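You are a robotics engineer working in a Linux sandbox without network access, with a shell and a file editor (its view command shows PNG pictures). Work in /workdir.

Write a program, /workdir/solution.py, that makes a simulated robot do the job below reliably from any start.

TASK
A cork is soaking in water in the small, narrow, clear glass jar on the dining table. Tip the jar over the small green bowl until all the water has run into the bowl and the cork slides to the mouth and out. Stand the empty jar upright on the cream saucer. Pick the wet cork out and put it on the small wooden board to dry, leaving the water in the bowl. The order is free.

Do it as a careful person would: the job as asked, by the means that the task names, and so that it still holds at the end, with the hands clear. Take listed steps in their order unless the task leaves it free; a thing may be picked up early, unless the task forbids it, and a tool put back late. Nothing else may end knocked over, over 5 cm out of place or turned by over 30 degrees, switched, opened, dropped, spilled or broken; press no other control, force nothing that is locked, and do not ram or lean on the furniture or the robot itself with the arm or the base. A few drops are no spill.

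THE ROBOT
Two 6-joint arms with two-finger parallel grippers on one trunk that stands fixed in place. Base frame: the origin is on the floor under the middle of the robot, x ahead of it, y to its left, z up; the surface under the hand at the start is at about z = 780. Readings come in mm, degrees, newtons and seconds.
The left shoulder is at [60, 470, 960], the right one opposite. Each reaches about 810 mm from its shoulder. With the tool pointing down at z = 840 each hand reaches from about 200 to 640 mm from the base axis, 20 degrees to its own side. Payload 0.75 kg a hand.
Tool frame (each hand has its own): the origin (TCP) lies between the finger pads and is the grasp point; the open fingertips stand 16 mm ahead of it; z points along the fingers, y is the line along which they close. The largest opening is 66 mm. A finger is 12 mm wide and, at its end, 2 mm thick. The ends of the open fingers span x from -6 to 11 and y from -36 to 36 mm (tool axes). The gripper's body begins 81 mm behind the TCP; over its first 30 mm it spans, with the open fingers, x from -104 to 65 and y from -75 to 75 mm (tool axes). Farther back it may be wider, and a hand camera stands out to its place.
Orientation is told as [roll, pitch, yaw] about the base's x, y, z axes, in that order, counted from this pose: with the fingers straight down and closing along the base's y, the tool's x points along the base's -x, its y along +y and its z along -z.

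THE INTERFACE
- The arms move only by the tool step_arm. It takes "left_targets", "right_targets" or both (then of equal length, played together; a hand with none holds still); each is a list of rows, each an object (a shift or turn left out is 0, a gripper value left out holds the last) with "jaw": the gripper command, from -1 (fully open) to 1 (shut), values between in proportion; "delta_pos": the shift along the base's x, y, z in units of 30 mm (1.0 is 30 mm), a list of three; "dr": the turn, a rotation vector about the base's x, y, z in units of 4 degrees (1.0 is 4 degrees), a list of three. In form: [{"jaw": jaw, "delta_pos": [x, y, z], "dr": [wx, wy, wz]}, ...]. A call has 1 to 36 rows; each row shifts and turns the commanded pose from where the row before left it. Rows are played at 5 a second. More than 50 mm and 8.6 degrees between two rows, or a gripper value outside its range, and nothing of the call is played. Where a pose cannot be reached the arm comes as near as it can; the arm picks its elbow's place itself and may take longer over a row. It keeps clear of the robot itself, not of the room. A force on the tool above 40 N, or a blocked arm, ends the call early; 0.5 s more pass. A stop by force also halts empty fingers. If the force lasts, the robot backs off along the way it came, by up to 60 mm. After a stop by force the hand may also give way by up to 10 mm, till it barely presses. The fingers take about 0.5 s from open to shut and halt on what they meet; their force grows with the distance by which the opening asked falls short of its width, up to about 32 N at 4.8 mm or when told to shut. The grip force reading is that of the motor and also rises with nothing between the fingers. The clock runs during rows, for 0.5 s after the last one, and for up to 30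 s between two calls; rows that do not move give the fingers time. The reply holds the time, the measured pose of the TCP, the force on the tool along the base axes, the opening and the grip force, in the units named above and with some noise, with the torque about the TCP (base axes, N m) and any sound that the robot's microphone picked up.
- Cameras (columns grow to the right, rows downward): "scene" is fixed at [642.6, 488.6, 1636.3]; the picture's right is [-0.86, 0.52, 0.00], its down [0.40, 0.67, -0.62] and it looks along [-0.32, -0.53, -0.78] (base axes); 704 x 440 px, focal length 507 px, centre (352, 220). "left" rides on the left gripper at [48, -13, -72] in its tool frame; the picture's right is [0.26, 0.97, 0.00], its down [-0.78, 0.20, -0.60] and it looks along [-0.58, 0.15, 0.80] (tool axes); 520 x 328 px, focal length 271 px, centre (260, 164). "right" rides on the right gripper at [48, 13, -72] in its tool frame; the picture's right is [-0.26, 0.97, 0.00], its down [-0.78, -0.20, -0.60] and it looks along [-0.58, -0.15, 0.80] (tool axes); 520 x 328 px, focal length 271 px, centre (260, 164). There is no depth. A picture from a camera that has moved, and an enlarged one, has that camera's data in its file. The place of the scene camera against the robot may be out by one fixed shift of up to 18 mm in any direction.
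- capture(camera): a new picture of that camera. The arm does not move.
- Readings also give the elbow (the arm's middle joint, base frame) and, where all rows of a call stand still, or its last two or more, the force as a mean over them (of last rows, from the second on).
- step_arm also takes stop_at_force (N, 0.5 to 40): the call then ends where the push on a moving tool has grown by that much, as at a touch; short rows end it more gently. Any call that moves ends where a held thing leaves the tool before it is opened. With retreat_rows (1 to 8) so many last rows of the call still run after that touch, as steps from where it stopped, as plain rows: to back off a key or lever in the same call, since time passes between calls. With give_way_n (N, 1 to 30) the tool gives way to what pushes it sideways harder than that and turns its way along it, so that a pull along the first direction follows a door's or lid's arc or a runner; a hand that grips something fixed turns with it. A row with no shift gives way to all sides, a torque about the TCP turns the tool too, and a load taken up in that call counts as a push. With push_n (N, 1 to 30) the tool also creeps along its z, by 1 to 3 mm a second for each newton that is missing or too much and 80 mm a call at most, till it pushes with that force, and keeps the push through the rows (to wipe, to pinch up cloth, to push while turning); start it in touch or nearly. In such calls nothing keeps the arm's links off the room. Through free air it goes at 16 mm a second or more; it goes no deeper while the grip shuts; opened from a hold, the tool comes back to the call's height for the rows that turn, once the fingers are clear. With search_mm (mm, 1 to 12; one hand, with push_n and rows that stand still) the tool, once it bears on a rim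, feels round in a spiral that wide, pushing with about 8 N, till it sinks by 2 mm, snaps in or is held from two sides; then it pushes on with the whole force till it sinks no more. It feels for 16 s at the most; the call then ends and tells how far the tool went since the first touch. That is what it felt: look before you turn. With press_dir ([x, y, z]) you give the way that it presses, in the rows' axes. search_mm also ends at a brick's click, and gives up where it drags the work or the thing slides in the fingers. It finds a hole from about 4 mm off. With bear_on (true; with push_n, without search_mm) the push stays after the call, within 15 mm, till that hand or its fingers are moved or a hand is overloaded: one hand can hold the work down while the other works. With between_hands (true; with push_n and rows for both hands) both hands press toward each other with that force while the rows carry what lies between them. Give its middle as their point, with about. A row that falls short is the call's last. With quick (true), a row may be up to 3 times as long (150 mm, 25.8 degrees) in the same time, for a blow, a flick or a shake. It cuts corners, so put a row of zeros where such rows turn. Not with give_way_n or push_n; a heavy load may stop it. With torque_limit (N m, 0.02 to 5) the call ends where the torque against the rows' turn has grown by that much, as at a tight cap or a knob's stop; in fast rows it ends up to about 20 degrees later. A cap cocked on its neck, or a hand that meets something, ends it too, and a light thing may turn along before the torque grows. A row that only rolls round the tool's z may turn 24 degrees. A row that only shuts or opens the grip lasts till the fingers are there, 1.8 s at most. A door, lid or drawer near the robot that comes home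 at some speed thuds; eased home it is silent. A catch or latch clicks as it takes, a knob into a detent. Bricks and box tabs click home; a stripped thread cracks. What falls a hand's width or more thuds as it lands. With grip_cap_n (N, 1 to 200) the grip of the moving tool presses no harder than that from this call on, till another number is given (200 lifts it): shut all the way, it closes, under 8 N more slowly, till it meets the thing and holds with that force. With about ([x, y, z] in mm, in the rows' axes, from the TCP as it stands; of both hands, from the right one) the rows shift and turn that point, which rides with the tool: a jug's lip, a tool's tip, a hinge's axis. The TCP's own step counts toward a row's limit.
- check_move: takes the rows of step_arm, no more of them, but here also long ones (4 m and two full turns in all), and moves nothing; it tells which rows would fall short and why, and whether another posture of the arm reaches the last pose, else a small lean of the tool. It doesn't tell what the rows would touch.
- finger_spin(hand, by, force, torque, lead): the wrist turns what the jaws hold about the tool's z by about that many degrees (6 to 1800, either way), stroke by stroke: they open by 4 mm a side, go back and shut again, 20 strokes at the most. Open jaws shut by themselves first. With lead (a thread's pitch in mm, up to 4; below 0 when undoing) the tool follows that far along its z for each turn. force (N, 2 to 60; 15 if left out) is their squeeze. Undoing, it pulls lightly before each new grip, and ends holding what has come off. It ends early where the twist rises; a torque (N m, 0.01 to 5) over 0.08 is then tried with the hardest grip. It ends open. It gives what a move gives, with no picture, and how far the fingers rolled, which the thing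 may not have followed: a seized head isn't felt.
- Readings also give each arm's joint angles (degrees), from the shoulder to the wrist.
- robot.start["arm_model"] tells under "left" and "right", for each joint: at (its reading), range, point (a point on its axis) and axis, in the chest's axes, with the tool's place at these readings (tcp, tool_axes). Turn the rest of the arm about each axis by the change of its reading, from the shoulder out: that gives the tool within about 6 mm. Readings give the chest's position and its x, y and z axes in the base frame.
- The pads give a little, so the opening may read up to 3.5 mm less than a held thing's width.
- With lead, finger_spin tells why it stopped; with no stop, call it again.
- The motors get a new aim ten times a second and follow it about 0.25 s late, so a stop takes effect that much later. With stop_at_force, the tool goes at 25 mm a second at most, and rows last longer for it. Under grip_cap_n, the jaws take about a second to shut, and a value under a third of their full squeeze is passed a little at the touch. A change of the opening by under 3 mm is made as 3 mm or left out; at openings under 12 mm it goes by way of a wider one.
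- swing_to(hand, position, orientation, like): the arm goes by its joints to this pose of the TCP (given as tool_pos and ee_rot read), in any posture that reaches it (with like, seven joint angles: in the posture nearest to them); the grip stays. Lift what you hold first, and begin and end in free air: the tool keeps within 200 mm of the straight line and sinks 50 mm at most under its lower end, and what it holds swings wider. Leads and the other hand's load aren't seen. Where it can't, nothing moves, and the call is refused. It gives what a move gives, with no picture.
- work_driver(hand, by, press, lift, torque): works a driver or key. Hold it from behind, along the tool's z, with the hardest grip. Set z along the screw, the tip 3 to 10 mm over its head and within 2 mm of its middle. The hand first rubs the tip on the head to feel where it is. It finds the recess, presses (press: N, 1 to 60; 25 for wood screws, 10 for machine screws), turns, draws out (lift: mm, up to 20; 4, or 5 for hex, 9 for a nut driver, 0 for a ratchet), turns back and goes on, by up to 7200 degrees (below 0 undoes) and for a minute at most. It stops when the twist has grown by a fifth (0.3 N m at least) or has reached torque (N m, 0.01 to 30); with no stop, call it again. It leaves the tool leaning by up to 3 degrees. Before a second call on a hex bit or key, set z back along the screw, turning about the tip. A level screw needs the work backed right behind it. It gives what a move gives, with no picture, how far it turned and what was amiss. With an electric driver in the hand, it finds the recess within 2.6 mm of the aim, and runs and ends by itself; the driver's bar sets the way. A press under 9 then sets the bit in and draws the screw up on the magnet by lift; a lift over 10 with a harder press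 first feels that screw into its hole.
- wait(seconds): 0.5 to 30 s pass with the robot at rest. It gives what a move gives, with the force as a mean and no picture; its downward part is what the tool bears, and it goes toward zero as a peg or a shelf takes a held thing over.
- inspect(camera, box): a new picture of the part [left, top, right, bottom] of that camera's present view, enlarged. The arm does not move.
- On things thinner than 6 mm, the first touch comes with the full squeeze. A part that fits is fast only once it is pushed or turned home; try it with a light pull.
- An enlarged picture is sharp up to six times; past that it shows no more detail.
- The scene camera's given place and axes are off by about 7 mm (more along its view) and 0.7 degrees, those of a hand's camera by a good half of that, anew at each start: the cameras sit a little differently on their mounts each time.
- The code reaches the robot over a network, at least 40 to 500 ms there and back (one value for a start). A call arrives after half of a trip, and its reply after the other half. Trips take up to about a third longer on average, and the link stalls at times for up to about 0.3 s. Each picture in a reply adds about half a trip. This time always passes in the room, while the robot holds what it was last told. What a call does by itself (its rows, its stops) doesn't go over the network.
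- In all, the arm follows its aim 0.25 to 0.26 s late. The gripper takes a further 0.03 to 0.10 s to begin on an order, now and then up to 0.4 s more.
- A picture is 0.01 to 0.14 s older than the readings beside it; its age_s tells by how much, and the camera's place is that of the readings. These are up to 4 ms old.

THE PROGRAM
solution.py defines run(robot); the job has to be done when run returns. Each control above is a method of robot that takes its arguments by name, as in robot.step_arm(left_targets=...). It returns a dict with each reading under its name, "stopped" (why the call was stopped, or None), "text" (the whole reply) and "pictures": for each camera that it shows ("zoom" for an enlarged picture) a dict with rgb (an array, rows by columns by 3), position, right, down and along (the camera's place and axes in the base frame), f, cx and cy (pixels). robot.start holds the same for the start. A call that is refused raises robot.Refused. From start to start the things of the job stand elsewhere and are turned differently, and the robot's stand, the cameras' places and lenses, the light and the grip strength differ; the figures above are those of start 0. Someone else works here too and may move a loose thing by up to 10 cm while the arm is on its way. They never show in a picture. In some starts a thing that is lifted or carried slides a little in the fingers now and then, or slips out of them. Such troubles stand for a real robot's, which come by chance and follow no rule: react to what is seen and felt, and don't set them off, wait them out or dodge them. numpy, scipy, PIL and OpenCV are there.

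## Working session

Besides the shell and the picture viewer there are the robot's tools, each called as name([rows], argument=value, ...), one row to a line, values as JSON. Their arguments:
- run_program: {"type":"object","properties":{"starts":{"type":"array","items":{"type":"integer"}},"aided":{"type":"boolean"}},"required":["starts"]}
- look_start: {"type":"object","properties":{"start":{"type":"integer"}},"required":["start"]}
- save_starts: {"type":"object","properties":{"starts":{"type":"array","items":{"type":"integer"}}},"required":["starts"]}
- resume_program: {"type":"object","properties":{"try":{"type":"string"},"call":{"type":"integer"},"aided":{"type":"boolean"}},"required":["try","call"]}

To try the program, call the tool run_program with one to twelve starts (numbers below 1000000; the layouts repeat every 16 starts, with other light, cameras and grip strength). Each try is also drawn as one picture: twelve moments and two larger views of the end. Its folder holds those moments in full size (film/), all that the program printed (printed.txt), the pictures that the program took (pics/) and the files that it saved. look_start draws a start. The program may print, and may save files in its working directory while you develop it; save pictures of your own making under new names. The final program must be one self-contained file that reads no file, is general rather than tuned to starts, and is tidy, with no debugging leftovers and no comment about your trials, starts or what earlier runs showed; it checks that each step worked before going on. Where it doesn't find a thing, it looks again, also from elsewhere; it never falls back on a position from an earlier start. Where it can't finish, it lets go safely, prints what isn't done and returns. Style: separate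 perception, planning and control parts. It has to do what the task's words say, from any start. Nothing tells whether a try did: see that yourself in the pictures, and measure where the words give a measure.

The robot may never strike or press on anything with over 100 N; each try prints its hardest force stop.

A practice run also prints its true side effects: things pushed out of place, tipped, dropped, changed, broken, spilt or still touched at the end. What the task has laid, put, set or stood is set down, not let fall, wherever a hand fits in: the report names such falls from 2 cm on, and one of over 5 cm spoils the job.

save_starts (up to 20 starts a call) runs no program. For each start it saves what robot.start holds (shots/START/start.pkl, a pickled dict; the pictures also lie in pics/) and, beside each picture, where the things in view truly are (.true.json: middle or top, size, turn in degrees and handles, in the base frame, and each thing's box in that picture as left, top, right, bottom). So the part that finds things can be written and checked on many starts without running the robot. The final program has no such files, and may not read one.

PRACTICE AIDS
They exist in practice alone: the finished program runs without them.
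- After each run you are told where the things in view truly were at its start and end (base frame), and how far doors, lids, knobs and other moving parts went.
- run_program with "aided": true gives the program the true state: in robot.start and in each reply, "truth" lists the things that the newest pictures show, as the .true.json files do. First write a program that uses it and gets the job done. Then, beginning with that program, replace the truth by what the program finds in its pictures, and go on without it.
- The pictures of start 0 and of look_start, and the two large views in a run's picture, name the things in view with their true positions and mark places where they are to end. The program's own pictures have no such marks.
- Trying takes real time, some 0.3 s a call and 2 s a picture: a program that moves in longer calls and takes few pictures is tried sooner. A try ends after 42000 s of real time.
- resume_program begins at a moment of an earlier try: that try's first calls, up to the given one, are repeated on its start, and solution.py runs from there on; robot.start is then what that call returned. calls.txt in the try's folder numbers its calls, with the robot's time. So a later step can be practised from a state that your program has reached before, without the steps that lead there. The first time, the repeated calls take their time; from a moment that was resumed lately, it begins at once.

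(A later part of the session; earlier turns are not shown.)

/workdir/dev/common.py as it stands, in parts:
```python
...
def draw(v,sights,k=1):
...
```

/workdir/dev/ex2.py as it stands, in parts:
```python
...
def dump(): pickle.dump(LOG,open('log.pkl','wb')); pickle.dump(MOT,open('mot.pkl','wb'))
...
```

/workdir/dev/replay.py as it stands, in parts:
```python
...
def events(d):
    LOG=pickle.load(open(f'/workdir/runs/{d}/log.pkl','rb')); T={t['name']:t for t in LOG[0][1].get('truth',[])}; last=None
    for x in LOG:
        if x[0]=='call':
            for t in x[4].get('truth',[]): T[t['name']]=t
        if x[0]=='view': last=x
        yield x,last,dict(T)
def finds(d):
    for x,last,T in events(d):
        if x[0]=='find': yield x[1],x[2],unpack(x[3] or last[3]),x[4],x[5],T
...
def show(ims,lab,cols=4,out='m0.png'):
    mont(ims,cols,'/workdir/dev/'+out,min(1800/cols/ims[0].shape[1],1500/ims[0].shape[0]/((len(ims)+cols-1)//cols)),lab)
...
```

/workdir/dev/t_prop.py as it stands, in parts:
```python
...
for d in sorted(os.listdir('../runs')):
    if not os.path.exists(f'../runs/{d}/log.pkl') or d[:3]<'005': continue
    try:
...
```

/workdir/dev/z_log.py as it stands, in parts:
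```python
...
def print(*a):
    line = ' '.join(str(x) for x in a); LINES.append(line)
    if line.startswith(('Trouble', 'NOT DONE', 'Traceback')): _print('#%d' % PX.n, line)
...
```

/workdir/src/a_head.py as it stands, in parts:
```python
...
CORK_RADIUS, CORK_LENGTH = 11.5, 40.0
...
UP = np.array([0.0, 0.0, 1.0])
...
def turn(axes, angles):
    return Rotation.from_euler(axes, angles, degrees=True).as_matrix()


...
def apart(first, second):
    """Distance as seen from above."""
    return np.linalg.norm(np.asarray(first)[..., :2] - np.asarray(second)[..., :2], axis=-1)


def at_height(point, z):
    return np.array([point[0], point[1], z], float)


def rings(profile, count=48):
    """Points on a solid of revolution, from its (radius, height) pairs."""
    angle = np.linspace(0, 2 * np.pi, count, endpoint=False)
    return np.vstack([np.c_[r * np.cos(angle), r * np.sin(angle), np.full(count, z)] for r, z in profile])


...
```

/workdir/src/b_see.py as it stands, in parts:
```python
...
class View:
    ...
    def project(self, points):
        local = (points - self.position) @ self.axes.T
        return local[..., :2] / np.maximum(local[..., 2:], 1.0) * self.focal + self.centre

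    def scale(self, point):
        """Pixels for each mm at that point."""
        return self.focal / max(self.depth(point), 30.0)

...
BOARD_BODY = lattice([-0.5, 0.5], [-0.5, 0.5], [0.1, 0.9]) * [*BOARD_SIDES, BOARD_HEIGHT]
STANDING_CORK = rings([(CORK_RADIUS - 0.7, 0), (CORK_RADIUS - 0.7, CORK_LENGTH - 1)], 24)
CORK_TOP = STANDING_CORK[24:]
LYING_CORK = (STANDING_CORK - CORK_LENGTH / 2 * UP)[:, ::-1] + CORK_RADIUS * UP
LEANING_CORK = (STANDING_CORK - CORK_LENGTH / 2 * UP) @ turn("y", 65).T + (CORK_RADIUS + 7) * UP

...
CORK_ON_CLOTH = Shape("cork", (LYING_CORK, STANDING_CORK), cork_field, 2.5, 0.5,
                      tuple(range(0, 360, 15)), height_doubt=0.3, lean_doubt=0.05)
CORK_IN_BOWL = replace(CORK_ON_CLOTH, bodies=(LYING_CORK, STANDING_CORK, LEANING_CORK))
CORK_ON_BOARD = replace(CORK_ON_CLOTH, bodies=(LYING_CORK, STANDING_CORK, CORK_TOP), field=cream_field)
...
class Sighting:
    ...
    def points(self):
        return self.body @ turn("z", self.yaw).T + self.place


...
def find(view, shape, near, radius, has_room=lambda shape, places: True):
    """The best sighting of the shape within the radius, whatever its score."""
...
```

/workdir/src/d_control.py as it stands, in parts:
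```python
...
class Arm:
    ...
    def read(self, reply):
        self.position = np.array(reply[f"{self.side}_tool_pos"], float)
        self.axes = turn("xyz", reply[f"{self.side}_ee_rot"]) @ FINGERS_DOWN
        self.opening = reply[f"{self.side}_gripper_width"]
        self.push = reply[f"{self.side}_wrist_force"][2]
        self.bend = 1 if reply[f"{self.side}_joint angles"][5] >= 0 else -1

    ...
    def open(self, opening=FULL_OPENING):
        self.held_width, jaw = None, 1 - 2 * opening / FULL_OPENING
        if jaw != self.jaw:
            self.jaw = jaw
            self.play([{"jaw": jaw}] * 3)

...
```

```bash
cd /workdir/dev; cat > t_prop2.py <<'E'
from replay import *
ims=[];lab=[]
for d,ns in (('005_start25',(40,42,45)),('005_start28',(47,49,52)),('011_start201',(49,51,54,65,67))):
    for n,name,v,(near,radius,a,k),(place,yaw,score,lean,*rest),T in finds(d):
        if n not in ns or not name.startswith('CORK'): continue
        s=find(v,CORK_IN_BOWL,near,radius); bi=[i for i,b in enumerate(s.shape.bodies) if b is s.body][0]
        print(d,n,'%.2f'%s.score,bi,s.place,s.yaw,T['cork']['centre'],T['cork']['tilt'],T['cork']['yaw'],T['bowl']['centre'],'cam',v.position)
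        v.rgb=(np.clip(v.rgb,0,255)/255)**.7*255
        im=draw(v,[s],2); c=(v.project(s.place+12*UP)*2).astype(int); h=int(max(60,130*v.scale(s.place))); im=np.pad(im,((600,600),(600,600),(0,0)))
        ims.append(cv2.resize(im[c[1]+600-h:c[1]+600+h,c[0]+600-h:c[0]+600+h],(400,400),interpolation=cv2.INTER_AREA)); lab.append(f'{d} #{n} b{bi} {s.score:.2f}')
show(ims,lab,4)
E
python t_prop2.py; python - <<'E'
import pickle
L=pickle.load(open('/workdir/runs/011_start201/log.pkl','rb'))
for x in L[::-1]:
    if x[0]=='call' and 'truth' in x[4]:
        for t in x[4]['truth']:
            if t['name']=='cork': print(t)
        break
E
```

```text
005_start25 40 0.77 2 [532.8 -10.5 780.2] 27.22591470366027 [529.0, -24.0, 805.0] 124 122.0 [504.0, -34.0, 811.0] cam [424.5 -85.  943.3]
005_start25 42 0.82 2 [535.8 -11.8 780.2] 31.49267510226878 [529.0, -24.0, 805.0] 124 122.0 [504.0, -34.0, 811.0] cam [447.2 -74.4 936.7]
005_start25 45 0.73 2 [534.9 -11.1 780.2] 27.513427773986947 [529.0, -24.0, 805.0] 124 122.0 [504.0, -34.0, 811.0] cam [463.8 -64.5 888.2]
005_start28 47 0.61 0 [ 547.1 -110.9  780.7] 236.0216516941286 [537.0, -110.0, 804.0] 118 -118.0 [514.0, -120.0, 811.0] cam [ 445.3 -167.9  966.7]
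005_start28 49 0.83 2 [ 540.  -113.4  780.8] 60.36647280966079 [537.0, -110.0, 804.0] 118 -118.0 [514.0, -120.0, 811.0] cam [ 485.7 -165.4  937.1]
005_start28 52 0.85 2 [ 538.7 -109.3  780.9] 59.17924753905824 [537.0, -110.0, 804.0] 118 -118.0 [514.0, -120.0, 811.0] cam [ 493.3 -158.5  893.8]
011_start201 49 0.57 2 [517.6  -3.2 786. ] 94.5204743897693 [519.0, -7.0, 806.0] 128 -28.0 [504.0, -34.0, 811.0] cam [426.6 -86.8 956.9]
011_start201 51 0.59 0 [517.3   4.6 786. ] 93.60520087448765 [519.0, -7.0, 806.0] 128 -28.0 [504.0, -34.0, 811.0] cam [489.5 -93.5 945.4]
011_start201 54 0.47 0 [517.6  -1.6 786. ] 91.13678566224321 [519.0, -7.0, 806.0] 128 -28.0 [504.0, -34.0, 811.0] cam [485.5 -65.8 883.5]
011_start201 65 0.59 0 [521.4   1.2 786. ] 82.56338389047512 [519.0, -7.0, 806.0] 128 -27.0 [504.0, -34.0, 811.0] cam [428.5 -86.5 956.5]
011_start201 67 0.61 2 [516.8  -1.1 786. ] 100.216642995995 [519.0, -7.0, 806.0] 128 -27.0 [504.0, -34.0, 811.0] cam [479.6 -82.3 928.5]
{'name': 'cork', 'centre': [519.0, -7.0, 806.0], 'size': [23.0, 23.0, 40.0], 'yaw': -27.0, 'tilt': 128, 'foot_top_z': [781.0, 831.0]}
```

View /workdir/dev/m0.png

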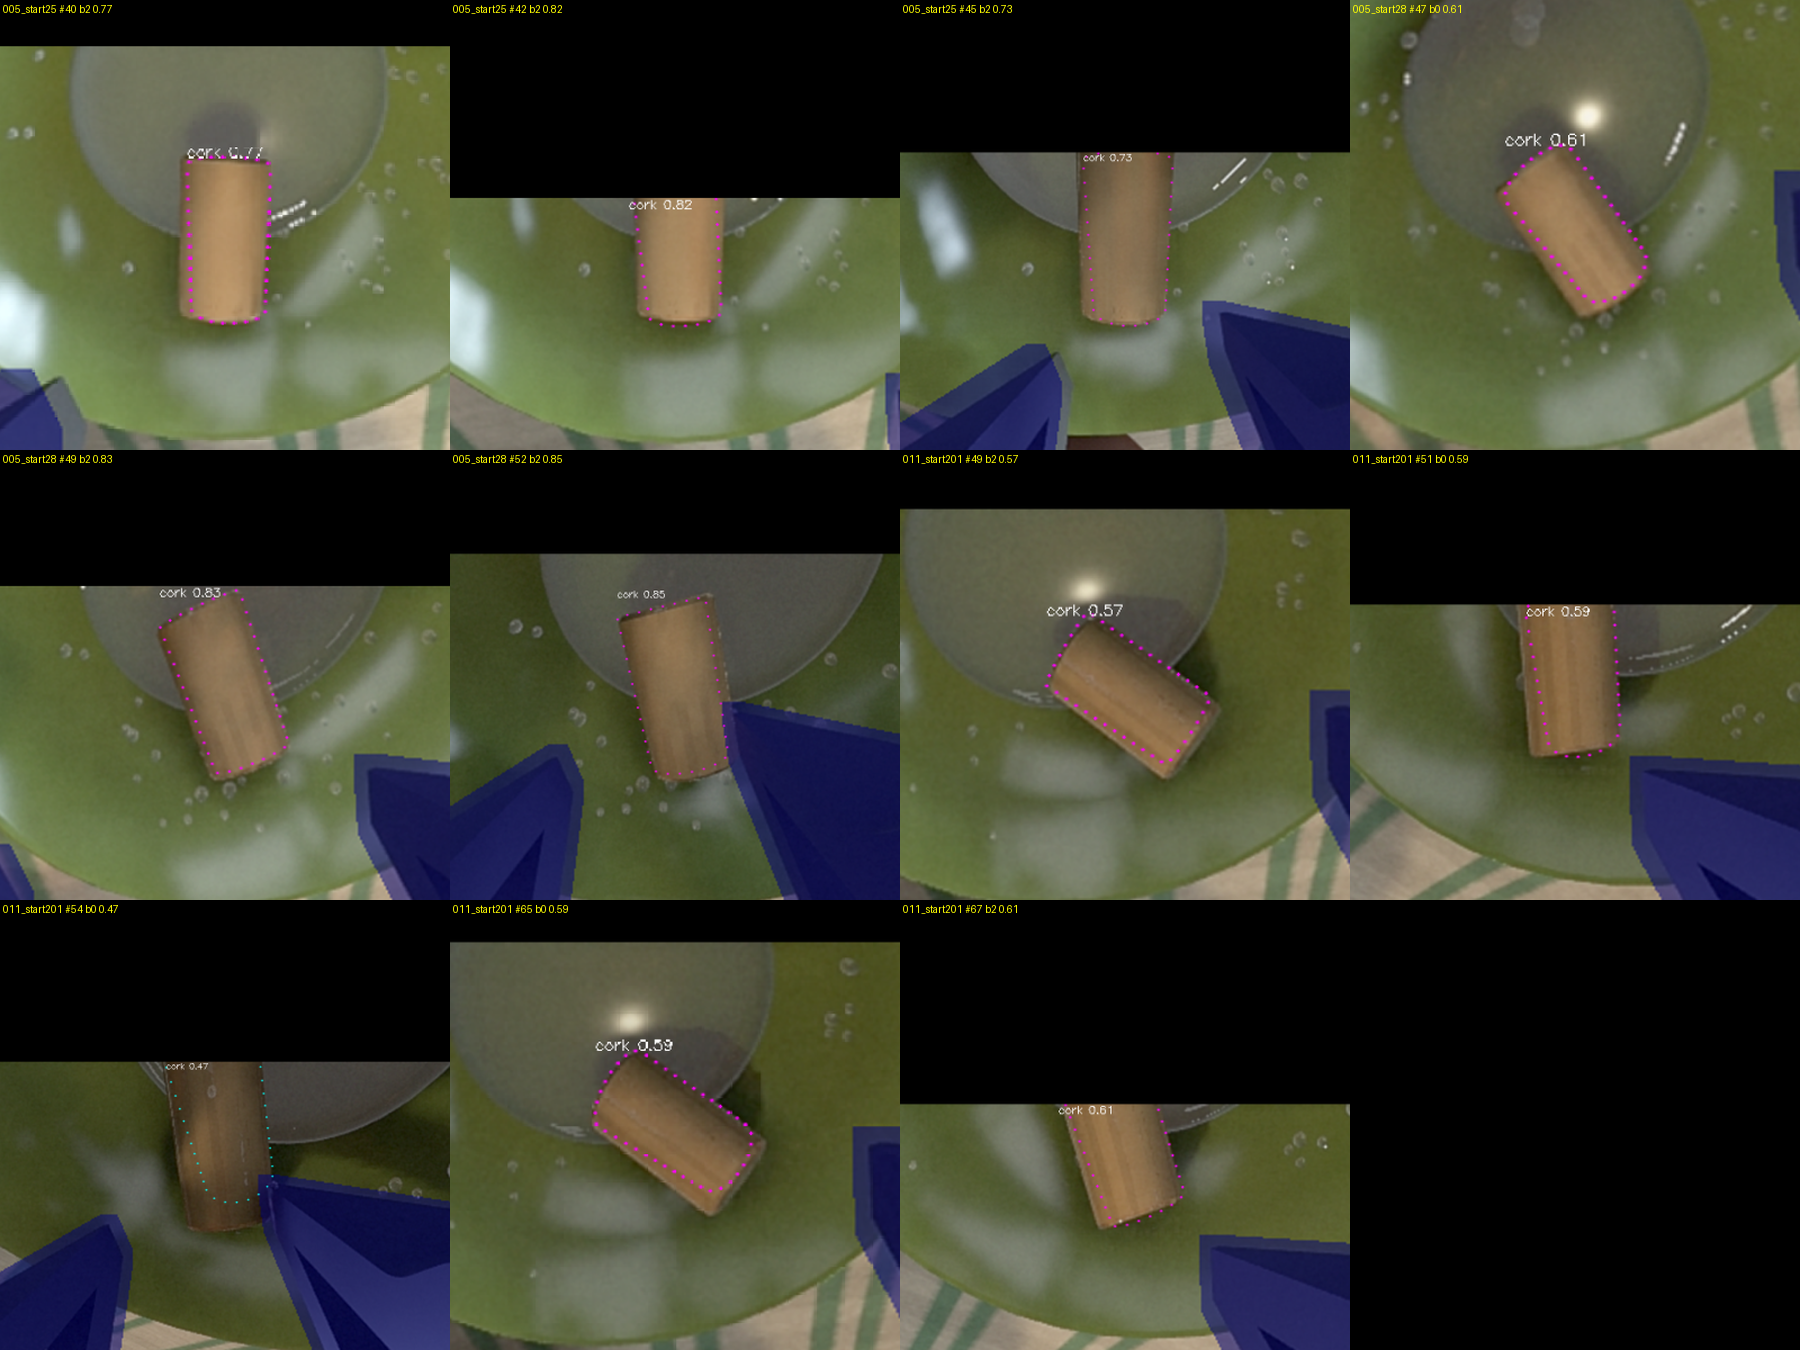

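```bash
cd /workdir/dev; cat > t_prop3.py <<'E'
from replay import *
import pickle
if not os.path.exists('inbowl.pkl'):
    D=[]
    for d in sorted(os.listdir('../runs')):
        if not os.path.exists(f'../runs/{d}/log.pkl') or d[:3]<'005': continue
        k=0
        for n,name,v,(near,radius,a,kk),(place,yaw,score,lean,*rest),T in finds(d):
            if not name.startswith('CORK') or apart(near,T['bowl']['centre'])>45 or apart(T['cork']['centre'],T['bowl']['centre'])>45: continue
            k+=1
            if k>4: break
            v.rgb=v.rgb.astype(np.float16)
            D.append((d,n,v,at_height(near,786),radius,T['cork'],T['bowl']))
    pickle.dump(D,open('inbowl.pkl','wb'))
D=pickle.load(open('inbowl.pkl','rb')); print(len(D))
def shape(r,hd,tilts,L=39):
    st=rings([(r,0),(r,L)],24); mid=st-L/2*UP
    bodies=[mid[:,::-1]+11.5*UP,st]+[mid@turn('y',90-t).T+(11.5*np.cos(np.radians(t))+20*np.sin(np.radians(t)))*UP for t in tilts]
    return replace(CORK_IN_BOWL,bodies=tuple(bodies),height_doubt=hd)
for r,hd,tilts in eval(sys.argv[1]):
    sh=shape(r,hd,tilts); print('r',r,'hd',hd,tilts); last=None; line=''
    for d,n,v,near,radius,c,b in D:
        v=replace(v,rgb=v.rgb.astype(np.float32))
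        s=find(v,sh,near,radius); bi=[i for i,b in enumerate(sh.bodies) if b is s.body][0]
        if d!=last: print(line); line='%-13s t%3d '%(d,c['tilt']); last=d
        line+='| %.2f b%d z%5.1f '%(s.score,bi,s.place[2]-786)
    print(line)
E
(python t_prop3.py "[(10.8,10,(32,))]" > o1.txt; python t_prop3.py "[(10.8,.3,(32,))]" > o3.txt & python t_prop3.py "[(11.5,10,(32,))]" > o2.txt; wait); paste o1.txt o2.txt; cat o3.txt
```

```text
102	102
r 10.8 hd 10 (32,)	r 11.5 hd 10 (32,)
	
005_start16   t 90 | 0.93 b0 z 10.1 | 0.80 b2 z  2.3 | 0.93 b2 z -5.7 	005_start16   t 90 | 0.92 b0 z  5.3 | 0.90 b2 z -7.4 | 0.99 b0 z -3.5 
005_start18   t 90 | 0.84 b2 z -0.2 | 0.98 b0 z  1.9 | 0.97 b0 z  2.7 	005_start18   t 90 | 0.93 b0 z -2.3 | 0.99 b0 z -2.8 | 0.97 b0 z -1.5 
005_start19   t 90 | 0.82 b0 z 10.2 | 0.81 b0 z  7.7 | 0.82 b0 z  8.3 	005_start19   t 90 | 0.84 b0 z  6.5 | 0.83 b0 z  5.5 | 0.85 b0 z  4.8 
005_start21   t180 | 0.77 b1 z  1.0 | 0.81 b1 z  2.2 | 0.79 b1 z  2.7 	005_start21   t180 | 0.82 b1 z -4.7 | 0.84 b1 z -4.5 | 0.81 b1 z -2.3 
005_start23   t 90 | 0.81 b2 z  9.0 | 0.84 b2 z  1.9 | 0.86 b2 z -1.3 	005_start23   t 90 | 0.94 b0 z  5.4 | 0.86 b2 z -3.5 | 0.88 b0 z  0.1 
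005_start24   t 90 | 0.90 b2 z-10.5 | 0.96 b0 z -4.5 | 0.91 b0 z -6.4 	005_start24   t 90 | 0.96 b0 z-15.1 | 0.96 b0 z-11.9 | 0.91 b0 z-11.4 
005_start25   t124 | 0.99 b2 z  0.9 | 1.00 b2 z  7.9 | 0.98 b2 z  1.3 | 1.00 b2 z  4.0 	005_start25   t124 | 1.00 b2 z -1.1 | 1.00 b2 z  1.1 | 0.98 b2 z -2.7 | 0.99 b2 z  1.9 
005_start27   t 90 | 0.70 b2 z  5.1 | 0.69 b2 z  1.8 | 0.71 b0 z  6.0 	005_start27   t 90 | 0.76 b2 z -1.9 | 0.74 b0 z  1.7 | 0.79 b0 z  0.0 
005_start28   t118 | 0.98 b2 z  8.3 | 0.96 b2 z  2.3 | 0.99 b2 z -2.3 	005_start28   t118 | 0.98 b2 z  5.2 | 0.98 b2 z -1.0 | 0.99 b2 z -3.6 
005_start29   t 90 | 0.94 b0 z 12.9 | 0.88 b2 z  6.9 | 0.94 b0 z  5.6 	005_start29   t 90 | 0.94 b0 z  7.9 | 0.92 b0 z  3.8 | 0.96 b0 z  3.1 
005_start31   t 90 | 0.99 b0 z  6.7 | 0.85 b2 z  0.1 | 0.82 b2 z -1.8 	005_start31   t 90 | 1.00 b2 z -9.8 | 0.92 b0 z -1.4 | 0.94 b0 z -1.0 
010_start17   t 90 | 0.94 b0 z  4.8 | 0.91 b0 z  2.1 | 0.88 b2 z -3.1 	010_start17   t 90 | 0.98 b0 z  2.0 | 0.96 b0 z  0.9 | 0.98 b0 z  1.4 
010_start18   t 90 | 0.93 b2 z  5.6 | 0.89 b0 z  3.1 | 0.84 b2 z -0.4 	010_start18   t 90 | 0.92 b2 z  0.6 | 0.90 b0 z -0.9 | 0.83 b0 z -1.1 
010_start19   t 90 | 0.97 b0 z  8.7 | 0.99 b0 z  5.1 | 0.98 b0 z  5.8 	010_start19   t 90 | 0.99 b0 z  2.9 | 0.99 b0 z  2.4 | 0.99 b0 z  1.9 
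010_start20   t 90 | 0.93 b2 z  9.4 | 0.97 b0 z  6.8 | 0.97 b0 z  7.6 	010_start20   t 90 | 0.95 b0 z  5.6 | 0.97 b0 z  1.8 | 0.98 b0 z  1.5 
010_start22   t180 | 0.82 b1 z  4.8 | 0.81 b1 z  7.0 | 0.79 b1 z  4.7 	010_start22   t180 | 0.84 b1 z -1.4 | 0.81 b1 z -2.8 | 0.83 b1 z -2.3 
010_start23   t 91 | 0.81 b2 z  7.2 | 0.79 b2 z  5.7 | 0.81 b2 z  1.7 	010_start23   t 91 | 0.81 b2 z  0.8 | 0.87 b0 z  3.6 | 0.89 b0 z  0.7 
010_start24   t180 | 0.84 b1 z  4.6 | 0.91 b1 z -4.4 | 0.88 b1 z -4.2 	010_start24   t180 | 0.83 b1 z -4.6 | 0.93 b1 z -7.3 | 0.91 b1 z -7.5 
010_start25   t 90 | 0.91 b0 z 13.2 | 0.90 b2 z -0.0 | 0.88 b2 z -4.6 	010_start25   t 90 | 0.94 b0 z  2.3 | 0.92 b0 z  1.9 | 0.92 b0 z  1.7 
010_start26   t 90 | 0.93 b2 z  4.6 | 0.88 b2 z -1.9 | 0.80 b0 z  4.1 	010_start26   t 90 | 0.90 b2 z -3.4 | 0.90 b0 z -3.1 | 0.94 b0 z -2.7 
010_start28   t 90 | 0.89 b2 z  5.8 | 0.88 b2 z  0.7 | 0.83 b2 z  5.2 	010_start28   t 90 | 0.90 b0 z -3.7 | 0.93 b0 z -1.0 | 0.96 b0 z -2.4 
010_start29   t 90 | 0.92 b2 z  4.4 | 0.82 b2 z  4.0 | 0.78 b2 z -4.3 	010_start29   t 90 | 0.95 b0 z  3.3 | 0.87 b0 z  3.3 | 0.86 b0 z  2.2 
010_start30   t 90 | 0.99 b0 z  9.9 | 0.84 b2 z  0.9 | 0.88 b2 z -2.1 	010_start30   t 90 | 1.00 b2 z -6.7 | 0.89 b0 z  0.1 | 0.89 b0 z -1.2 
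011_start200  t 91 | 0.93 b0 z 12.1 | 0.88 b2 z  0.7 	011_start200  t 91 | 0.94 b0 z  2.2 | 0.95 b0 z  0.7 
011_start201  t128 | 0.92 b2 z 10.0 | 0.92 b2 z 15.7 | 0.75 b2 z  5.3 | 0.93 b2 z 13.0 	011_start201  t128 | 0.94 b2 z  9.3 | 0.92 b2 z  9.0 | 0.95 b2 z  4.4 | 0.93 b2 z 10.3 
011_start202  t 90 | 0.95 b0 z  9.6 | 0.81 b1 z 14.5 	011_start202  t 90 | 0.95 b0 z  6.6 | 0.86 b2 z -2.3 
011_start203  t 90 | 0.92 b0 z  7.1 | 0.83 b2 z -9.0 | 0.83 b2 z -2.5 	011_start203  t 90 | 0.95 b2 z -8.6 | 0.88 b2 z -3.1 | 0.86 b0 z -4.6 
011_start204  t 90 | 0.88 b2 z -1.3 | 0.84 b2 z  1.4 	011_start204  t 90 | 0.93 b0 z -2.0 | 0.90 b0 z -0.3 
011_start205  t 90 | 0.96 b2 z  8.3 | 0.92 b0 z  3.2 	011_start205  t 90 | 0.97 b0 z  5.4 | 0.98 b0 z  1.3 
011_start206  t180 | 0.92 b1 z  0.5 | 0.91 b1 z  1.9 | 0.88 b1 z -1.9 	011_start206  t180 | 0.95 b1 z -6.5 | 0.91 b1 z -5.0 | 0.92 b1 z -3.4 
011_start207  t 90 | 0.88 b0 z  0.1 | 0.96 b0 z -1.1 | 0.89 b0 z  1.6 	011_start207  t 90 | 0.90 b0 z -5.7 | 0.97 b0 z -5.9 | 0.90 b0 z -2.8 
011_start208  t 90 | 0.92 b2 z  0.4 | 0.92 b2 z  0.6 | 0.93 b2 z -3.7 | 0.95 b2 z  2.9 	011_start208  t 90 | 0.99 b0 z -0.2 | 0.95 b0 z -0.2 | 1.00 b0 z -2.4 | 0.97 b0 z -0.7 
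011_start209  t 90 | 0.94 b0 z  9.9 | 0.95 b0 z  8.3 	011_start209  t 90 | 0.96 b0 z  4.6 | 0.95 b0 z  3.4 
011_start210  t 90 | 0.98 b0 z  9.5 | 0.97 b0 z  9.9 	011_start210  t 90 | 0.98 b0 z  4.5 | 0.98 b0 z  1.9 
011_start211  t 90 | 0.85 b2 z  5.3 | 0.88 b0 z 12.0 | 0.86 b0 z  6.4 	011_start211  t 90 | 0.90 b0 z  4.2 | 0.91 b0 z  1.4 | 0.87 b0 z  1.0 
102
r 10.8 hd 0.3 (32,)

005_start16   t 90 | 0.88 b2 z -0.0 | 0.86 b0 z  0.1 | 0.88 b0 z  0.2 
005_start18   t 90 | 0.92 b0 z  0.1 | 0.99 b0 z  0.1 | 0.97 b0 z  0.1 
005_start19   t 90 | 0.79 b2 z  0.1 | 0.78 b2 z  0.1 | 0.72 b0 z  0.1 
005_start21   t180 | 0.76 b1 z  0.0 | 0.80 b1 z  0.1 | 0.78 b1 z  0.2 
005_start23   t 90 | 0.83 b2 z  0.0 | 0.82 b2 z  0.0 | 0.92 b0 z -0.0 
005_start24   t 90 | 0.73 b0 z -0.1 | 0.96 b0 z -0.2 | 0.68 b0 z -0.0 
005_start25   t124 | 0.98 b2 z  0.1 | 1.00 b2 z  0.1 | 0.99 b2 z  0.0 | 0.94 b2 z  0.2 
005_start27   t 90 | 0.74 b2 z  0.1 | 0.70 b2 z  0.1 | 0.77 b0 z  0.1 
005_start28   t118 | 0.90 b2 z  0.1 | 0.98 b2 z  0.2 | 0.98 b2 z  0.2 
005_start29   t 90 | 0.84 b2 z  0.0 | 0.84 b0 z  0.0 | 0.88 b0 z  0.0 
005_start31   t 90 | 0.99 b0 z  0.2 | 0.92 b0 z  0.1 | 0.94 b0 z  0.2 
010_start17   t 90 | 0.93 b2 z  0.1 | 0.88 b2 z  0.1 | 0.91 b0 z  0.1 
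010_start18   t 90 | 0.91 b0 z -0.0 | 0.87 b2 z  0.1 | 0.84 b0 z  0.1 
010_start19   t 90 | 0.93 b2 z  0.1 | 0.92 b0 z  0.1 | 0.95 b0 z  0.1 
010_start20   t 90 | 0.81 b2 z  0.1 | 0.93 b0 z  0.2 | 0.95 b0 z  0.1 
010_start22   t180 | 0.80 b1 z  0.1 | 0.82 b1 z  0.1 | 0.79 b1 z  0.1 
010_start23   t 91 | 0.77 b0 z -0.0 | 0.83 b2 z  0.0 | 0.87 b0 z -0.0 
010_start24   t180 | 0.84 b1 z  0.0 | 0.93 b1 z  0.0 | 0.92 b1 z  0.0 
010_start25   t 90 | 0.88 b0 z  0.1 | 0.91 b2 z  0.0 | 0.87 b0 z  0.1 
010_start26   t 90 | 0.89 b0 z  0.0 | 0.88 b0 z  0.1 | 0.93 b0 z  0.1 
010_start28   t 90 | 0.88 b2 z  0.1 | 0.92 b0 z  0.0 | 0.93 b0 z  0.1 
010_start29   t 90 | 0.87 b2 z  0.0 | 0.87 b0 z  0.0 | 0.89 b0 z  0.0 
010_start30   t 90 | 0.94 b0 z  0.1 | 0.91 b0 z  0.2 | 0.90 b0 z  0.1 
011_start200  t 91 | 0.89 b0 z  0.1 | 0.91 b0 z  0.0 
011_start201  t128 | 0.69 b2 z  0.0 | 0.64 b2 z  0.0 | 0.57 b2 z  0.0 | 0.53 b2 z  0.0 
011_start202  t 90 | 0.87 b2 z  0.1 | 0.84 b2 z  0.1 
011_start203  t 90 | 0.93 b0 z  0.1 | 0.85 b0 z  0.0 | 0.81 b2 z -0.0 
011_start204  t 90 | 0.91 b0 z  0.1 | 0.90 b0 z  0.1 
011_start205  t 90 | 0.87 b2 z  0.1 | 0.88 b0 z  0.1 
011_start206  t180 | 0.94 b1 z  0.0 | 0.91 b1 z  0.1 | 0.91 b1 z -0.0 
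011_start207  t 90 | 0.90 b2 z  0.0 | 0.96 b0 z  0.0 | 0.90 b0 z  0.2 
011_start208  t 90 | 0.98 b0 z  0.0 | 0.97 b0 z  0.0 | 1.00 b0 z  0.2 | 0.94 b0 z  0.0 
011_start209  t 90 | 0.90 b2 z  0.1 | 0.91 b2 z  0.1 
011_start210  t 90 | 0.96 b2 z  0.0 | 0.96 b0 z  0.2 
011_start211  t 90 | 0.87 b2 z  0.1 | 0.90 b0 z  0.1 | 0.89 b0 z  0.2 
```

```bash
cd /workdir/dev; cat > t_tilt.py <<'E'
from replay import *
for d in sorted(os.listdir('../runs')):
    if not os.path.exists(f'../runs/{d}/log.pkl') or d[:3]<'010': continue
    last=None
    for x,lv,T in events(d):
        if x[0]=='find' and x[2].startswith('CORK') and x[2]!='CORK_ON_BOARD': last=lv; TT=T
    if last:
        A=last[4][1]; print(d,'tilt %.0f'%np.degrees(np.arccos(-A[2,2])),'closing tilt %.0f'%np.degrees(np.arcsin(A[2,1])),TT['bowl']['centre'],TT['cork']['centre'])
E
python t_tilt.py; cat an_td.py; python an_td.py 010_start24 010_start25 010_start28 011_start207 011_start208 011_start203 011_start211
```

```text
010_start17 tilt 6 closing tilt 5 [418.0, -43.0, 811.0] [418.0, -23.0, 797.0]
010_start18 tilt 5 closing tilt 3 [434.0, -22.0, 811.0] [431.0, -37.0, 798.0]
010_start19 tilt 0 closing tilt -0 [396.0, -33.0, 811.0] [405.0, -37.0, 798.0]
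010_start20 tilt 1 closing tilt 0 [401.0, -67.0, 811.0] [412.0, -72.0, 797.0]
010_start22 tilt 1 closing tilt 0 [404.0, -86.0, 811.0] [397.0, -103.0, 805.0]
010_start23 tilt 0 closing tilt 0 [400.0, -109.0, 811.0] [400.0, -99.0, 797.0]
010_start24 tilt 15 closing tilt 0 [555.0, -90.0, 811.0] [538.0, -94.0, 805.0]
010_start25 tilt 20 closing tilt 13 [504.0, -34.0, 811.0] [498.0, -31.0, 797.0]
010_start26 tilt 0 closing tilt -0 [403.0, -65.0, 811.0] [405.0, -83.0, 798.0]
010_start28 tilt 5 closing tilt 2 [514.0, -120.0, 811.0] [506.0, -118.0, 796.0]
010_start29 tilt 0 closing tilt 0 [367.0, -140.0, 811.0] [357.0, -133.0, 797.0]
010_start30 tilt 0 closing tilt 0 [404.0, -142.0, 811.0] [411.0, -151.0, 798.0]
011_start200 tilt 19 closing tilt 10 [555.0, -90.0, 811.0] [550.0, -87.0, 798.0]
011_start201 tilt 29 closing tilt -17 [504.0, -34.0, 811.0] [519.0, -7.0, 806.0]
011_start202 tilt 1 closing tilt 0 [403.0, -65.0, 811.0] [396.0, -55.0, 798.0]
011_start203 tilt 15 closing tilt 15 [510.0, -67.0, 811.0] [510.0, -72.0, 796.0]
011_start204 tilt 10 closing tilt 5 [514.0, -120.0, 811.0] [515.0, -101.0, 797.0]
011_start205 tilt 1 closing tilt -0 [367.0, -140.0, 811.0] [379.0, -138.0, 798.0]
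011_start206 tilt 0 closing tilt 0 [404.0, -142.0, 811.0] [388.0, -139.0, 805.0]
011_start207 tilt 0 closing tilt -0 [446.0, -130.0, 811.0] [447.0, -151.0, 798.0]
011_start208 tilt 0 closing tilt -0 [402.0, -70.0, 811.0] [411.0, -69.0, 797.0]
011_start209 tilt 4 closing tilt 2 [418.0, -43.0, 811.0] [429.0, -39.0, 798.0]
011_start210 tilt 8 closing tilt -7 [434.0, -22.0, 811.0] [440.0, -15.0, 797.0]
011_start211 tilt 3 closing tilt -1 [396.0, -33.0, 811.0] [414.0, -37.0, 798.0]
import re,sys,glob
for d in sys.argv[1:]:
    L=open(f'/workdir/runs/{d}/log.txt').read().split('\n'); seq=[]; prev=None; z=''
    for l in L:
        m=re.match(r'#(\d+) (\w) t=\S+ n=(\d+) \[(.*?)\] err \[(.*?)\].* F \[(.*?)\] w (\S+)',l)
        if m:
            n,s,k,p,e,F,w=m.groups(); p=[float(x) for x in p.split()]; e=[float(x) for x in e.split()]; F=eval('['+F+']')
            if prev and k=='2' and abs(prev[0][0]-p[0])+abs(prev[0][1]-p[1])<.2 and 0<prev[0][2]-p[2]<4.1:
                if not seq: seq=['%s w%s'%(s,w),'(%.1f %.1f)'%(prev[1][2],prev[2][2])]
                seq.append('(%.1f %.1f)'%(e[2],F[2]))
            elif seq: print(d,' '.join(seq)); seq=[]
            prev=(p,e,F)
010_start24 l w46.6 (0.5 6.8) (-0.2 5.8) (0.4 6.6) (0.0 4.0) (0.7 5.8) (4.4 9.8)
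010_start24 l w46.6 (-1.9 5.2) (-1.4 5.2) (-0.3 5.5) (-0.1 5.5) (0.0 5.0) (-1.5 7.3) (1.6 7.4)
010_start24 l w46.6 (-0.8 3.4) (-1.1 5.2) (-1.2 5.7) (-1.2 5.6) (0.2 5.4) (-0.3 5.6) (3.4 9.7)
010_start24 l w46.6 (-0.3 5.7) (-0.4 5.3) (1.5 5.6) (0.1 5.9) (-0.3 5.4) (0.3 5.9) (2.4 8.6) (6.6 13.4)
010_start24 r w40.0 (0.3 6.5) (-1.4 3.1) (0.2 4.1) (1.0 5.1) (0.0 6.9)
010_start24 r w21.5 (1.3 6.6) (1.0 6.0) (1.4 6.3) (1.8 6.0) (1.1 6.0) (4.4 14.4)
010_start25 l w46.5 (0.2 6.6) (0.5 7.3) (-0.2 6.9) (-0.3 5.8) (-0.0 7.5) (-0.2 6.1) (-0.3 7.8) (1.6 6.4) (3.5 10.5)
010_start25 r w40.0 (0.1 5.3) (0.6 4.9) (1.7 6.2) (3.2 6.0)
010_start25 r w21.4 (1.7 6.4) (1.3 6.8) (1.1 6.7) (1.9 4.4) (1.0 7.0) (1.9 8.1) (5.3 13.9)
010_start28 l w47.2 (0.4 5.3) (-0.7 5.2) (1.7 3.9) (1.1 5.7) (1.5 5.9) (4.7 8.2)
010_start28 r w40.0 (1.2 4.7) (0.9 5.0) (0.8 5.6) (-0.2 3.8) (0.5 4.8)
010_start28 r w22.0 (-0.6 5.9) (-0.9 5.6) (-1.4 6.5) (-1.3 3.5) (1.1 8.9) (3.5 14.2)
011_start207 l w46.8 (-0.6 3.3) (0.3 4.7) (0.0 4.9) (-0.2 4.3) (-0.3 4.0) (3.8 7.4)
011_start207 r w40.0 (1.1 6.4) (1.1 6.1) (0.8 4.9) (1.5 4.4) (2.3 5.7)
011_start207 r w22.6 (-0.2 6.0) (-0.4 5.7) (0.1 5.0) (0.1 4.8) (0.4 5.7) (3.0 9.3)
011_start208 l w46.5 (0.4 4.2) (-1.8 5.0) (-0.4 4.7) (-0.6 4.9) (-0.9 5.2) (-1.3 5.8) (-0.7 5.4) (1.9 7.8)
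011_start208 r w39.9 (0.7 3.7) (4.3 3.0) (6.1 5.1)
011_start208 r w29.0 (-0.2 -0.6) (3.8 2.3)
011_start208 r w40.9 (-0.3 5.4) (-0.1 3.5) (0.4 3.7) (0.2 5.3) (0.5 5.7)
011_start208 r w21.7 (1.0 5.6) (0.4 3.6) (1.2 5.9) (0.4 5.4) (0.3 4.2) (3.5 7.3) (4.8 10.5)
011_start203 l w47.1 (-0.0 6.2) (-0.2 5.6) (0.1 6.7) (-0.1 4.6) (0.2 6.7) (0.3 6.2) (2.5 9.3)
011_start203 r w39.9 (0.2 4.5) (0.3 5.7) (0.4 4.9) (1.1 4.7) (0.6 4.8)
011_start203 r w21.6 (-1.9 6.0) (-0.7 3.8) (0.1 5.1) (1.2 5.0) (1.5 5.2) (3.8 11.0)
011_start211 l w46.8 (0.5 5.4) (0.9 5.9) (0.9 5.5) (1.0 6.0) (1.1 5.4) (1.1 6.9) (1.6 6.6) (5.0 9.3)
011_start211 r w40.2 (0.5 5.6) (0.5 5.5) (-1.3 4.1) (-0.2 4.9) (0.7 5.6)
011_start211 r w21.4 (0.8 6.4) (1.5 4.2) (-0.1 5.6) (1.9 4.0) (4.4 5.7) (3.7 5.2) (5.8 13.1)
```

```bash
cd /workdir; cp -r src dev/src_011b; python - <<'E'
import re
def sub(f,a,b):
    s=open(f).read(); assert s.count(a)==1,(f,a,s.count(a)); open(f,'w').write(s.replace(a,b))
f='src/b_see.py'
sub(f,'''STANDING_CORK = rings([(CORK_RADIUS - 0.7, 0), (CORK_RADIUS - 0.7, CORK_LENGTH - 1)], 24)''','''STANDING_CORK = rings([(CORK_RADIUS, 0), (CORK_RADIUS, CORK_LENGTH - 1)], 24)''')
sub(f,'''@ turn("y", 65).T + (CORK_RADIUS + 7) * UP''','''@ turn("y", 58).T + (CORK_RADIUS + 9) * UP''')
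sub(f,'''height_doubt=0.3, lean_doubt=0.05)
CORK_IN_BOWL = replace(CORK_ON_CLOTH, bodies=(LYING_CORK, STANDING_CORK, LEANING_CORK))''','''height_doubt=0.3, lean_doubt=0.05)
CORK_IN_BOWL = replace(CORK_ON_CLOTH, bodies=(LYING_CORK, STANDING_CORK, LEANING_CORK), height_doubt=5.0)''')
E
cd dev; cat > t_prop4.py <<'E'
from replay import *
import pickle
D=pickle.load(open('inbowl.pkl','rb'))
for hd in eval(sys.argv[1]):
    sh=replace(CORK_IN_BOWL,height_doubt=hd); print('hd',hd); last=None; line=''
    for d,n,v,near,radius,c,b in D:
        v=replace(v,rgb=v.rgb.astype(np.float32))
        s=find(v,sh,near,radius); bi=[i for i,b in enumerate(sh.bodies) if b is s.body][0]
        if d!=last: print('%-110s'%line); line='%-13s t%3d '%(d,c['tilt']); last=d
        line+='| %.2f b%d z%5.1f y%3.0f'%(s.score,bi,s.points().mean(0)[2]-786,s.yaw%180)
    print(line)
E
(python t_prop4.py "[2]" > o1.txt & python t_prop4.py "[5]" > o2.txt; wait); paste o1.txt o2.txt
```

```text
hd 2	hd 5
                                                                                                              	                                                                                                              
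005_start16   t 90 | 0.94 b0 z 14.8 y147| 0.91 b2 z 17.3 y145| 0.95 b0 z  8.8 y145                            	005_start16   t 90 | 0.93 b2 z 15.8 y164| 0.90 b2 z 13.6 y145| 0.99 b0 z  8.1 y145                            
005_start18   t 90 | 0.92 b0 z 10.2 y 74| 0.99 b0 z  9.4 y 74| 0.97 b0 z 10.6 y 73                            	005_start18   t 90 | 0.92 b0 z  9.3 y 74| 0.99 b0 z  8.9 y 74| 0.97 b0 z 10.2 y 73                            
005_start19   t 90 | 0.84 b0 z 16.5 y 48| 0.83 b0 z 15.7 y 48| 0.85 b0 z 16.1 y 48                            	005_start19   t 90 | 0.84 b0 z 17.7 y 48| 0.83 b0 z 16.7 y 48| 0.85 b0 z 16.2 y 48                            
005_start21   t180 | 0.83 b1 z 17.9 y 21| 0.83 b1 z 18.4 y179| 0.81 b1 z 17.9 y  1                            	005_start21   t180 | 0.83 b1 z 15.4 y  1| 0.85 b1 z 15.8 y174| 0.81 b1 z 17.2 y  0                            
005_start23   t 90 | 0.94 b0 z 14.4 y 91| 0.87 b2 z 19.2 y 92| 0.88 b0 z 11.6 y 91                            	005_start23   t 90 | 0.94 b0 z 16.4 y 91| 0.87 b2 z 18.8 y 92| 0.88 b0 z 11.6 y 92                            
005_start24   t 90 | 0.77 b0 z  7.7 y 86| 0.84 b0 z 10.8 y 84| 0.54 b0 z 11.5 y 85                            	005_start24   t 90 | 0.96 b0 z -2.3 y 85| 0.96 b0 z -0.2 y 85| 0.91 b0 z  0.3 y 85                            
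005_start25   t124 | 0.99 b2 z 19.3 y 23| 1.00 b2 z 20.8 y 23| 0.98 b2 z 18.0 y 25| 0.99 b2 z 21.9 y 23       	005_start25   t124 | 0.99 b2 z 19.3 y 23| 1.00 b2 z 20.9 y 23| 0.98 b2 z 17.5 y 25| 0.99 b2 z 22.4 y 23       
005_start27   t 90 | 0.77 b0 z 13.7 y 11| 0.74 b0 z 12.8 y 10| 0.78 b0 z 11.4 y 10                            	005_start27   t 90 | 0.76 b2 z 18.1 y179| 0.74 b0 z 13.1 y 10| 0.78 b0 z 11.4 y 10                            
005_start28   t118 | 0.98 b2 z 24.1 y 62| 0.97 b2 z 19.5 y 61| 0.99 b2 z 16.9 y 61                            	005_start28   t118 | 0.98 b2 z 25.4 y 63| 0.98 b2 z 19.5 y 61| 0.99 b2 z 16.8 y 61                            
005_start29   t 90 | 0.94 b0 z 17.5 y109| 0.92 b0 z 14.7 y109| 0.96 b0 z 14.3 y109                            	005_start29   t 90 | 0.93 b0 z 19.1 y109| 0.92 b0 z 15.3 y109| 0.96 b0 z 14.5 y109                            
005_start31   t 90 | 1.00 b0 z 12.7 y126| 0.92 b0 z 10.4 y126| 0.94 b0 z 10.6 y126                            	005_start31   t 90 | 1.00 b2 z 12.3 y142| 0.92 b0 z 10.1 y126| 0.94 b0 z 10.5 y126                            
010_start17   t 90 | 0.98 b0 z 13.0 y179| 0.96 b0 z 12.1 y179| 0.98 b0 z 12.7 y179                            	010_start17   t 90 | 0.98 b0 z 13.2 y178| 0.96 b0 z 12.2 y179| 0.99 b0 z 12.8 y179                            
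010_start18   t 90 | 0.92 b2 z 20.5 y 18| 0.90 b0 z 11.2 y 13| 0.83 b0 z 10.6 y 14                            	010_start18   t 90 | 0.92 b2 z 20.6 y 18| 0.90 b0 z 10.7 y 13| 0.83 b0 z 10.4 y 14                            
010_start19   t 90 | 0.99 b0 z 13.5 y 45| 0.99 b0 z 13.4 y 45| 0.99 b0 z 13.1 y 45                            	010_start19   t 90 | 0.99 b0 z 14.5 y 45| 0.99 b0 z 14.0 y 45| 0.99 b0 z 13.5 y 45                            
010_start20   t 90 | 0.95 b0 z 14.7 y168| 0.97 b0 z 12.9 y168| 0.98 b0 z 12.8 y167                            	010_start20   t 90 | 0.95 b0 z 16.4 y167| 0.97 b0 z 13.2 y168| 0.98 b0 z 13.0 y167                            
010_start22   t180 | 0.84 b1 z 18.6 y179| 0.81 b1 z 18.7 y176| 0.82 b1 z 18.6 y  1                            	010_start22   t180 | 0.83 b1 z 17.7 y176| 0.80 b1 z 17.1 y163| 0.81 b1 z 18.2 y  6                            
010_start23   t 91 | 0.81 b0 z 14.1 y 64| 0.89 b0 z 13.5 y 64| 0.90 b0 z 12.0 y 64                            	010_start23   t 91 | 0.82 b2 z 20.9 y 59| 0.88 b0 z 14.7 y 64| 0.89 b0 z 12.2 y 64                            
010_start24   t180 | 0.84 b1 z 18.4 y153| 0.87 b1 z 17.9 y 13| 0.78 b1 z 18.6 y  0                            	010_start24   t180 | 0.83 b1 z 15.4 y158| 0.93 b1 z 13.0 y157| 0.91 b1 z 13.0 y  4                            
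010_start25   t 90 | 0.95 b0 z 13.6 y  6| 0.92 b0 z 13.2 y  6| 0.92 b0 z 13.1 y  6                            	010_start25   t 90 | 0.94 b0 z 13.7 y  6| 0.92 b0 z 13.5 y  6| 0.92 b0 z 13.3 y  6                            
010_start26   t 90 | 0.91 b2 z 18.3 y 13| 0.88 b2 z 17.7 y  9| 0.94 b0 z  9.2 y  9                            	010_start26   t 90 | 0.90 b2 z 17.3 y 12| 0.87 b0 z  9.4 y  9| 0.94 b0 z  8.9 y  9                            
010_start28   t 90 | 0.83 b0 z 10.3 y 16| 0.92 b0 z 10.9 y 15| 0.94 b0 z  9.3 y 16                            	010_start28   t 90 | 0.90 b0 z  7.7 y 16| 0.91 b0 z 10.9 y 16| 0.96 b0 z  9.1 y 16                            
010_start29   t 90 | 0.94 b0 z 13.1 y102| 0.88 b0 z 14.4 y102| 0.87 b0 z 13.3 y102                            	010_start29   t 90 | 0.95 b0 z 15.1 y102| 0.87 b0 z 14.7 y102| 0.86 b0 z 13.7 y102                            
010_start30   t 90 | 1.00 b0 z 14.7 y115| 0.89 b0 z 11.5 y115| 0.89 b0 z 10.6 y115                            	010_start30   t 90 | 0.99 b0 z 16.6 y115| 0.89 b0 z 11.5 y115| 0.89 b0 z 10.3 y115                            
011_start200  t 91 | 0.94 b0 z 13.3 y  6| 0.95 b0 z 12.0 y  6                                                 	011_start200  t 91 | 0.94 b0 z 14.1 y  6| 0.95 b0 z 12.2 y  6                                                 
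011_start201  t128 | 0.95 b2 z 27.0 y 95| 0.92 b2 z 22.5 y 99| 0.94 b2 z 24.0 y 95| 0.94 b2 z 27.0 y 95       	011_start201  t128 | 0.94 b2 z 29.5 y 97| 0.92 b2 z 28.6 y 98| 0.95 b2 z 24.7 y 96| 0.94 b2 z 30.1 y 97       
011_start202  t 90 | 0.96 b0 z 16.2 y167| 0.87 b2 z 19.1 y169                                                 	011_start202  t 90 | 0.95 b2 z 20.5 y  1| 0.86 b2 z 18.2 y169                                                 
011_start203  t 90 | 0.96 b2 z 16.6 y157| 0.88 b2 z 18.8 y142| 0.81 b0 z  8.3 y136                            	011_start203  t 90 | 0.95 b2 z 12.8 y161| 0.88 b2 z 17.8 y142| 0.84 b0 z  7.2 y136                            
011_start204  t 90 | 0.93 b0 z  9.7 y  4| 0.90 b0 z 11.4 y  2                                                 	011_start204  t 90 | 0.93 b0 z  9.5 y  4| 0.90 b0 z 11.3 y  2                                                 
011_start205  t 90 | 0.98 b0 z 14.1 y157| 0.97 b0 z 12.3 y158                                                 	011_start205  t 90 | 0.97 b0 z 16.7 y158| 0.98 b0 z 12.6 y158                                                 
011_start206  t180 | 0.95 b1 z 17.6 y 31| 0.90 b1 z 17.0 y177| 0.92 b1 z 17.5 y  5                            	011_start206  t180 | 0.95 b1 z 12.7 y  6| 0.91 b1 z 14.6 y166| 0.93 b1 z 17.2 y 11                            
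011_start207  t 90 | 0.90 b0 z  8.0 y 11| 0.97 b0 z  7.4 y 11| 0.90 b0 z  9.1 y 11                            	011_start207  t 90 | 0.90 b0 z  6.1 y 11| 0.97 b0 z  5.7 y 11| 0.90 b0 z  8.7 y 11                            
011_start208  t 90 | 0.99 b0 z 11.3 y163| 0.95 b0 z 11.3 y161| 1.00 b0 z  9.5 y161| 0.97 b0 z 10.8 y163       	011_start208  t 90 | 0.99 b0 z 11.1 y163| 0.94 b0 z 11.7 y161| 1.00 b0 z  9.1 y161| 0.97 b0 z 10.8 y163       
011_start209  t 90 | 0.96 b0 z 14.6 y 11| 0.95 b0 z 14.2 y 11                                                 	011_start209  t 90 | 0.96 b0 z 15.8 y 11| 0.95 b0 z 14.7 y 11                                                 
011_start210  t 90 | 0.98 b0 z 14.3 y120| 0.98 b0 z 12.9 y121                                                 	011_start210  t 90 | 0.98 b0 z 15.8 y120| 0.98 b0 z 13.3 y121                                                 
011_start211  t 90 | 0.89 b0 z 14.8 y 72| 0.91 b0 z 12.4 y 73| 0.87 b0 z 12.3 y 73	011_start211  t 90 | 0.90 b0 z 15.4 y 72| 0.91 b0 z 12.7 y 73| 0.87 b0 z 12.5 y 73
```

```bash
cd /workdir; grep -n "^#3[6-9]\|^#4[0-9]\|^#5[0-9]\|^#6[0-9]\|true cork\|mount r\|Trouble" runs/005_start24/log.txt | cut -c1-200 | head -70; cat dev/an_touch.py; cat dev/camerr.py
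```

```text
from common import *
for d in sys.argv[1:]:
    L=pickle.load(open(f'/workdir/runs/{d}/log.pkl','rb')); T={}; out=[]; prev=None
    for x in L:
        if x[0]=='call':
            r=x[4]
            if x[2]=='step_arm':
                side='left' if 'left_targets' in x[3] else 'right'; rows=x[3][side+'_targets']
                A=gt.rot_of(r[side+'_ee_rot']); tip=np.array(r[side+'_tool_pos'])+16*A[:,2]
                if side=='right' and x[3].get('grip_cap_n'): out.append('grip w%.0f tip %.1f tilt %.0f (cork r %.0f z %.0f t%d)'%(r['right_gripper_width'],tip[2]-786,np.degrees(np.arccos(-A[2,2])),apart(T['cork']['centre'],T['bowl']['centre']),T['cork']['centre'][2],T['cork']['tilt']))
                if prev and prev[0]==side and prev[1]==1 and rows[0]['jaw']<1: out.append('%s release tip %.1f'%(side[0],tip[2]-801) if side=='right' else 'l release tcp %.1f'%(r['left_tool_pos'][2]-786-65))
                prev=(side,rows[-1]['jaw'])
            for t in r.get('truth',[]): T[t['name']]=t
    print(d,' | '.join(out))
import json,pickle,numpy as np
from scipy.optimize import least_squares
from scipy.spatial.transform import Rotation as Ro
def pts(t):
    c=np.array(t['centre']); a=np.linspace(0,2*np.pi,72)
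    ring=lambda r,z:np.c_[c[0]+r*np.cos(a),c[1]+r*np.sin(a),0*a+z]
    n=t['name']; z0,z1=t['foot_top_z']
    if n=='glass jar': return np.r_[ring(26,z0),ring(26,z1)]
    if n=='saucer': return np.r_[ring(75,z1-1),ring(40,z0)]
    if n=='bowl': return np.r_[ring(68.5,z1-1),ring(58,z0+30),ring(30,z0)]
    if n=='wooden board': return np.array([[c[0]+i*75,c[1]+j*80,z] for i in(-1,1) for j in(-1,1) for z in (z0,z1)])
for s in range(16):
    d=pickle.load(open(f'shots/{s}/start.pkl','rb'))
    for c in ['scene','left','right']:
        p=d['pictures'][c]; T=[t for t in json.load(open(f'shots/{s}/pics/000_{c}.true.json'))['things'] if t['name']!='cork']
        R=np.array([p['right'],p['down'],p['along']]); H,W=p['rgb'].shape[:2]
        def res(x):
            r=[]
            for t in T:
                q=(pts(t)-p['position']-x[3:])@(R@Ro.from_rotvec(np.radians(x[:3])).as_matrix().T).T
                u=q[:,:2]/q[:,2:]*p['f']+[p['cx'],p['cy']]
                b=np.r_[u.min(0),u.max(0)]
                for k in range(4):
                    if 0<t['box'][k]<(W,H)[k%2]: r.append(b[k]-t['box'][k])
            return np.r_[r,x[3:]/15]
        o=least_squares(res,np.zeros(6),loss='soft_l1')
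        print(s,c,len(T),np.round(o.x,1),'rms0 %.1f rms %.1f'%(np.sqrt((res(np.zeros(6))**2).mean()),np.sqrt((o.fun**2).mean())))grep: runs/005_start24/log.txt: No such file or directory
```

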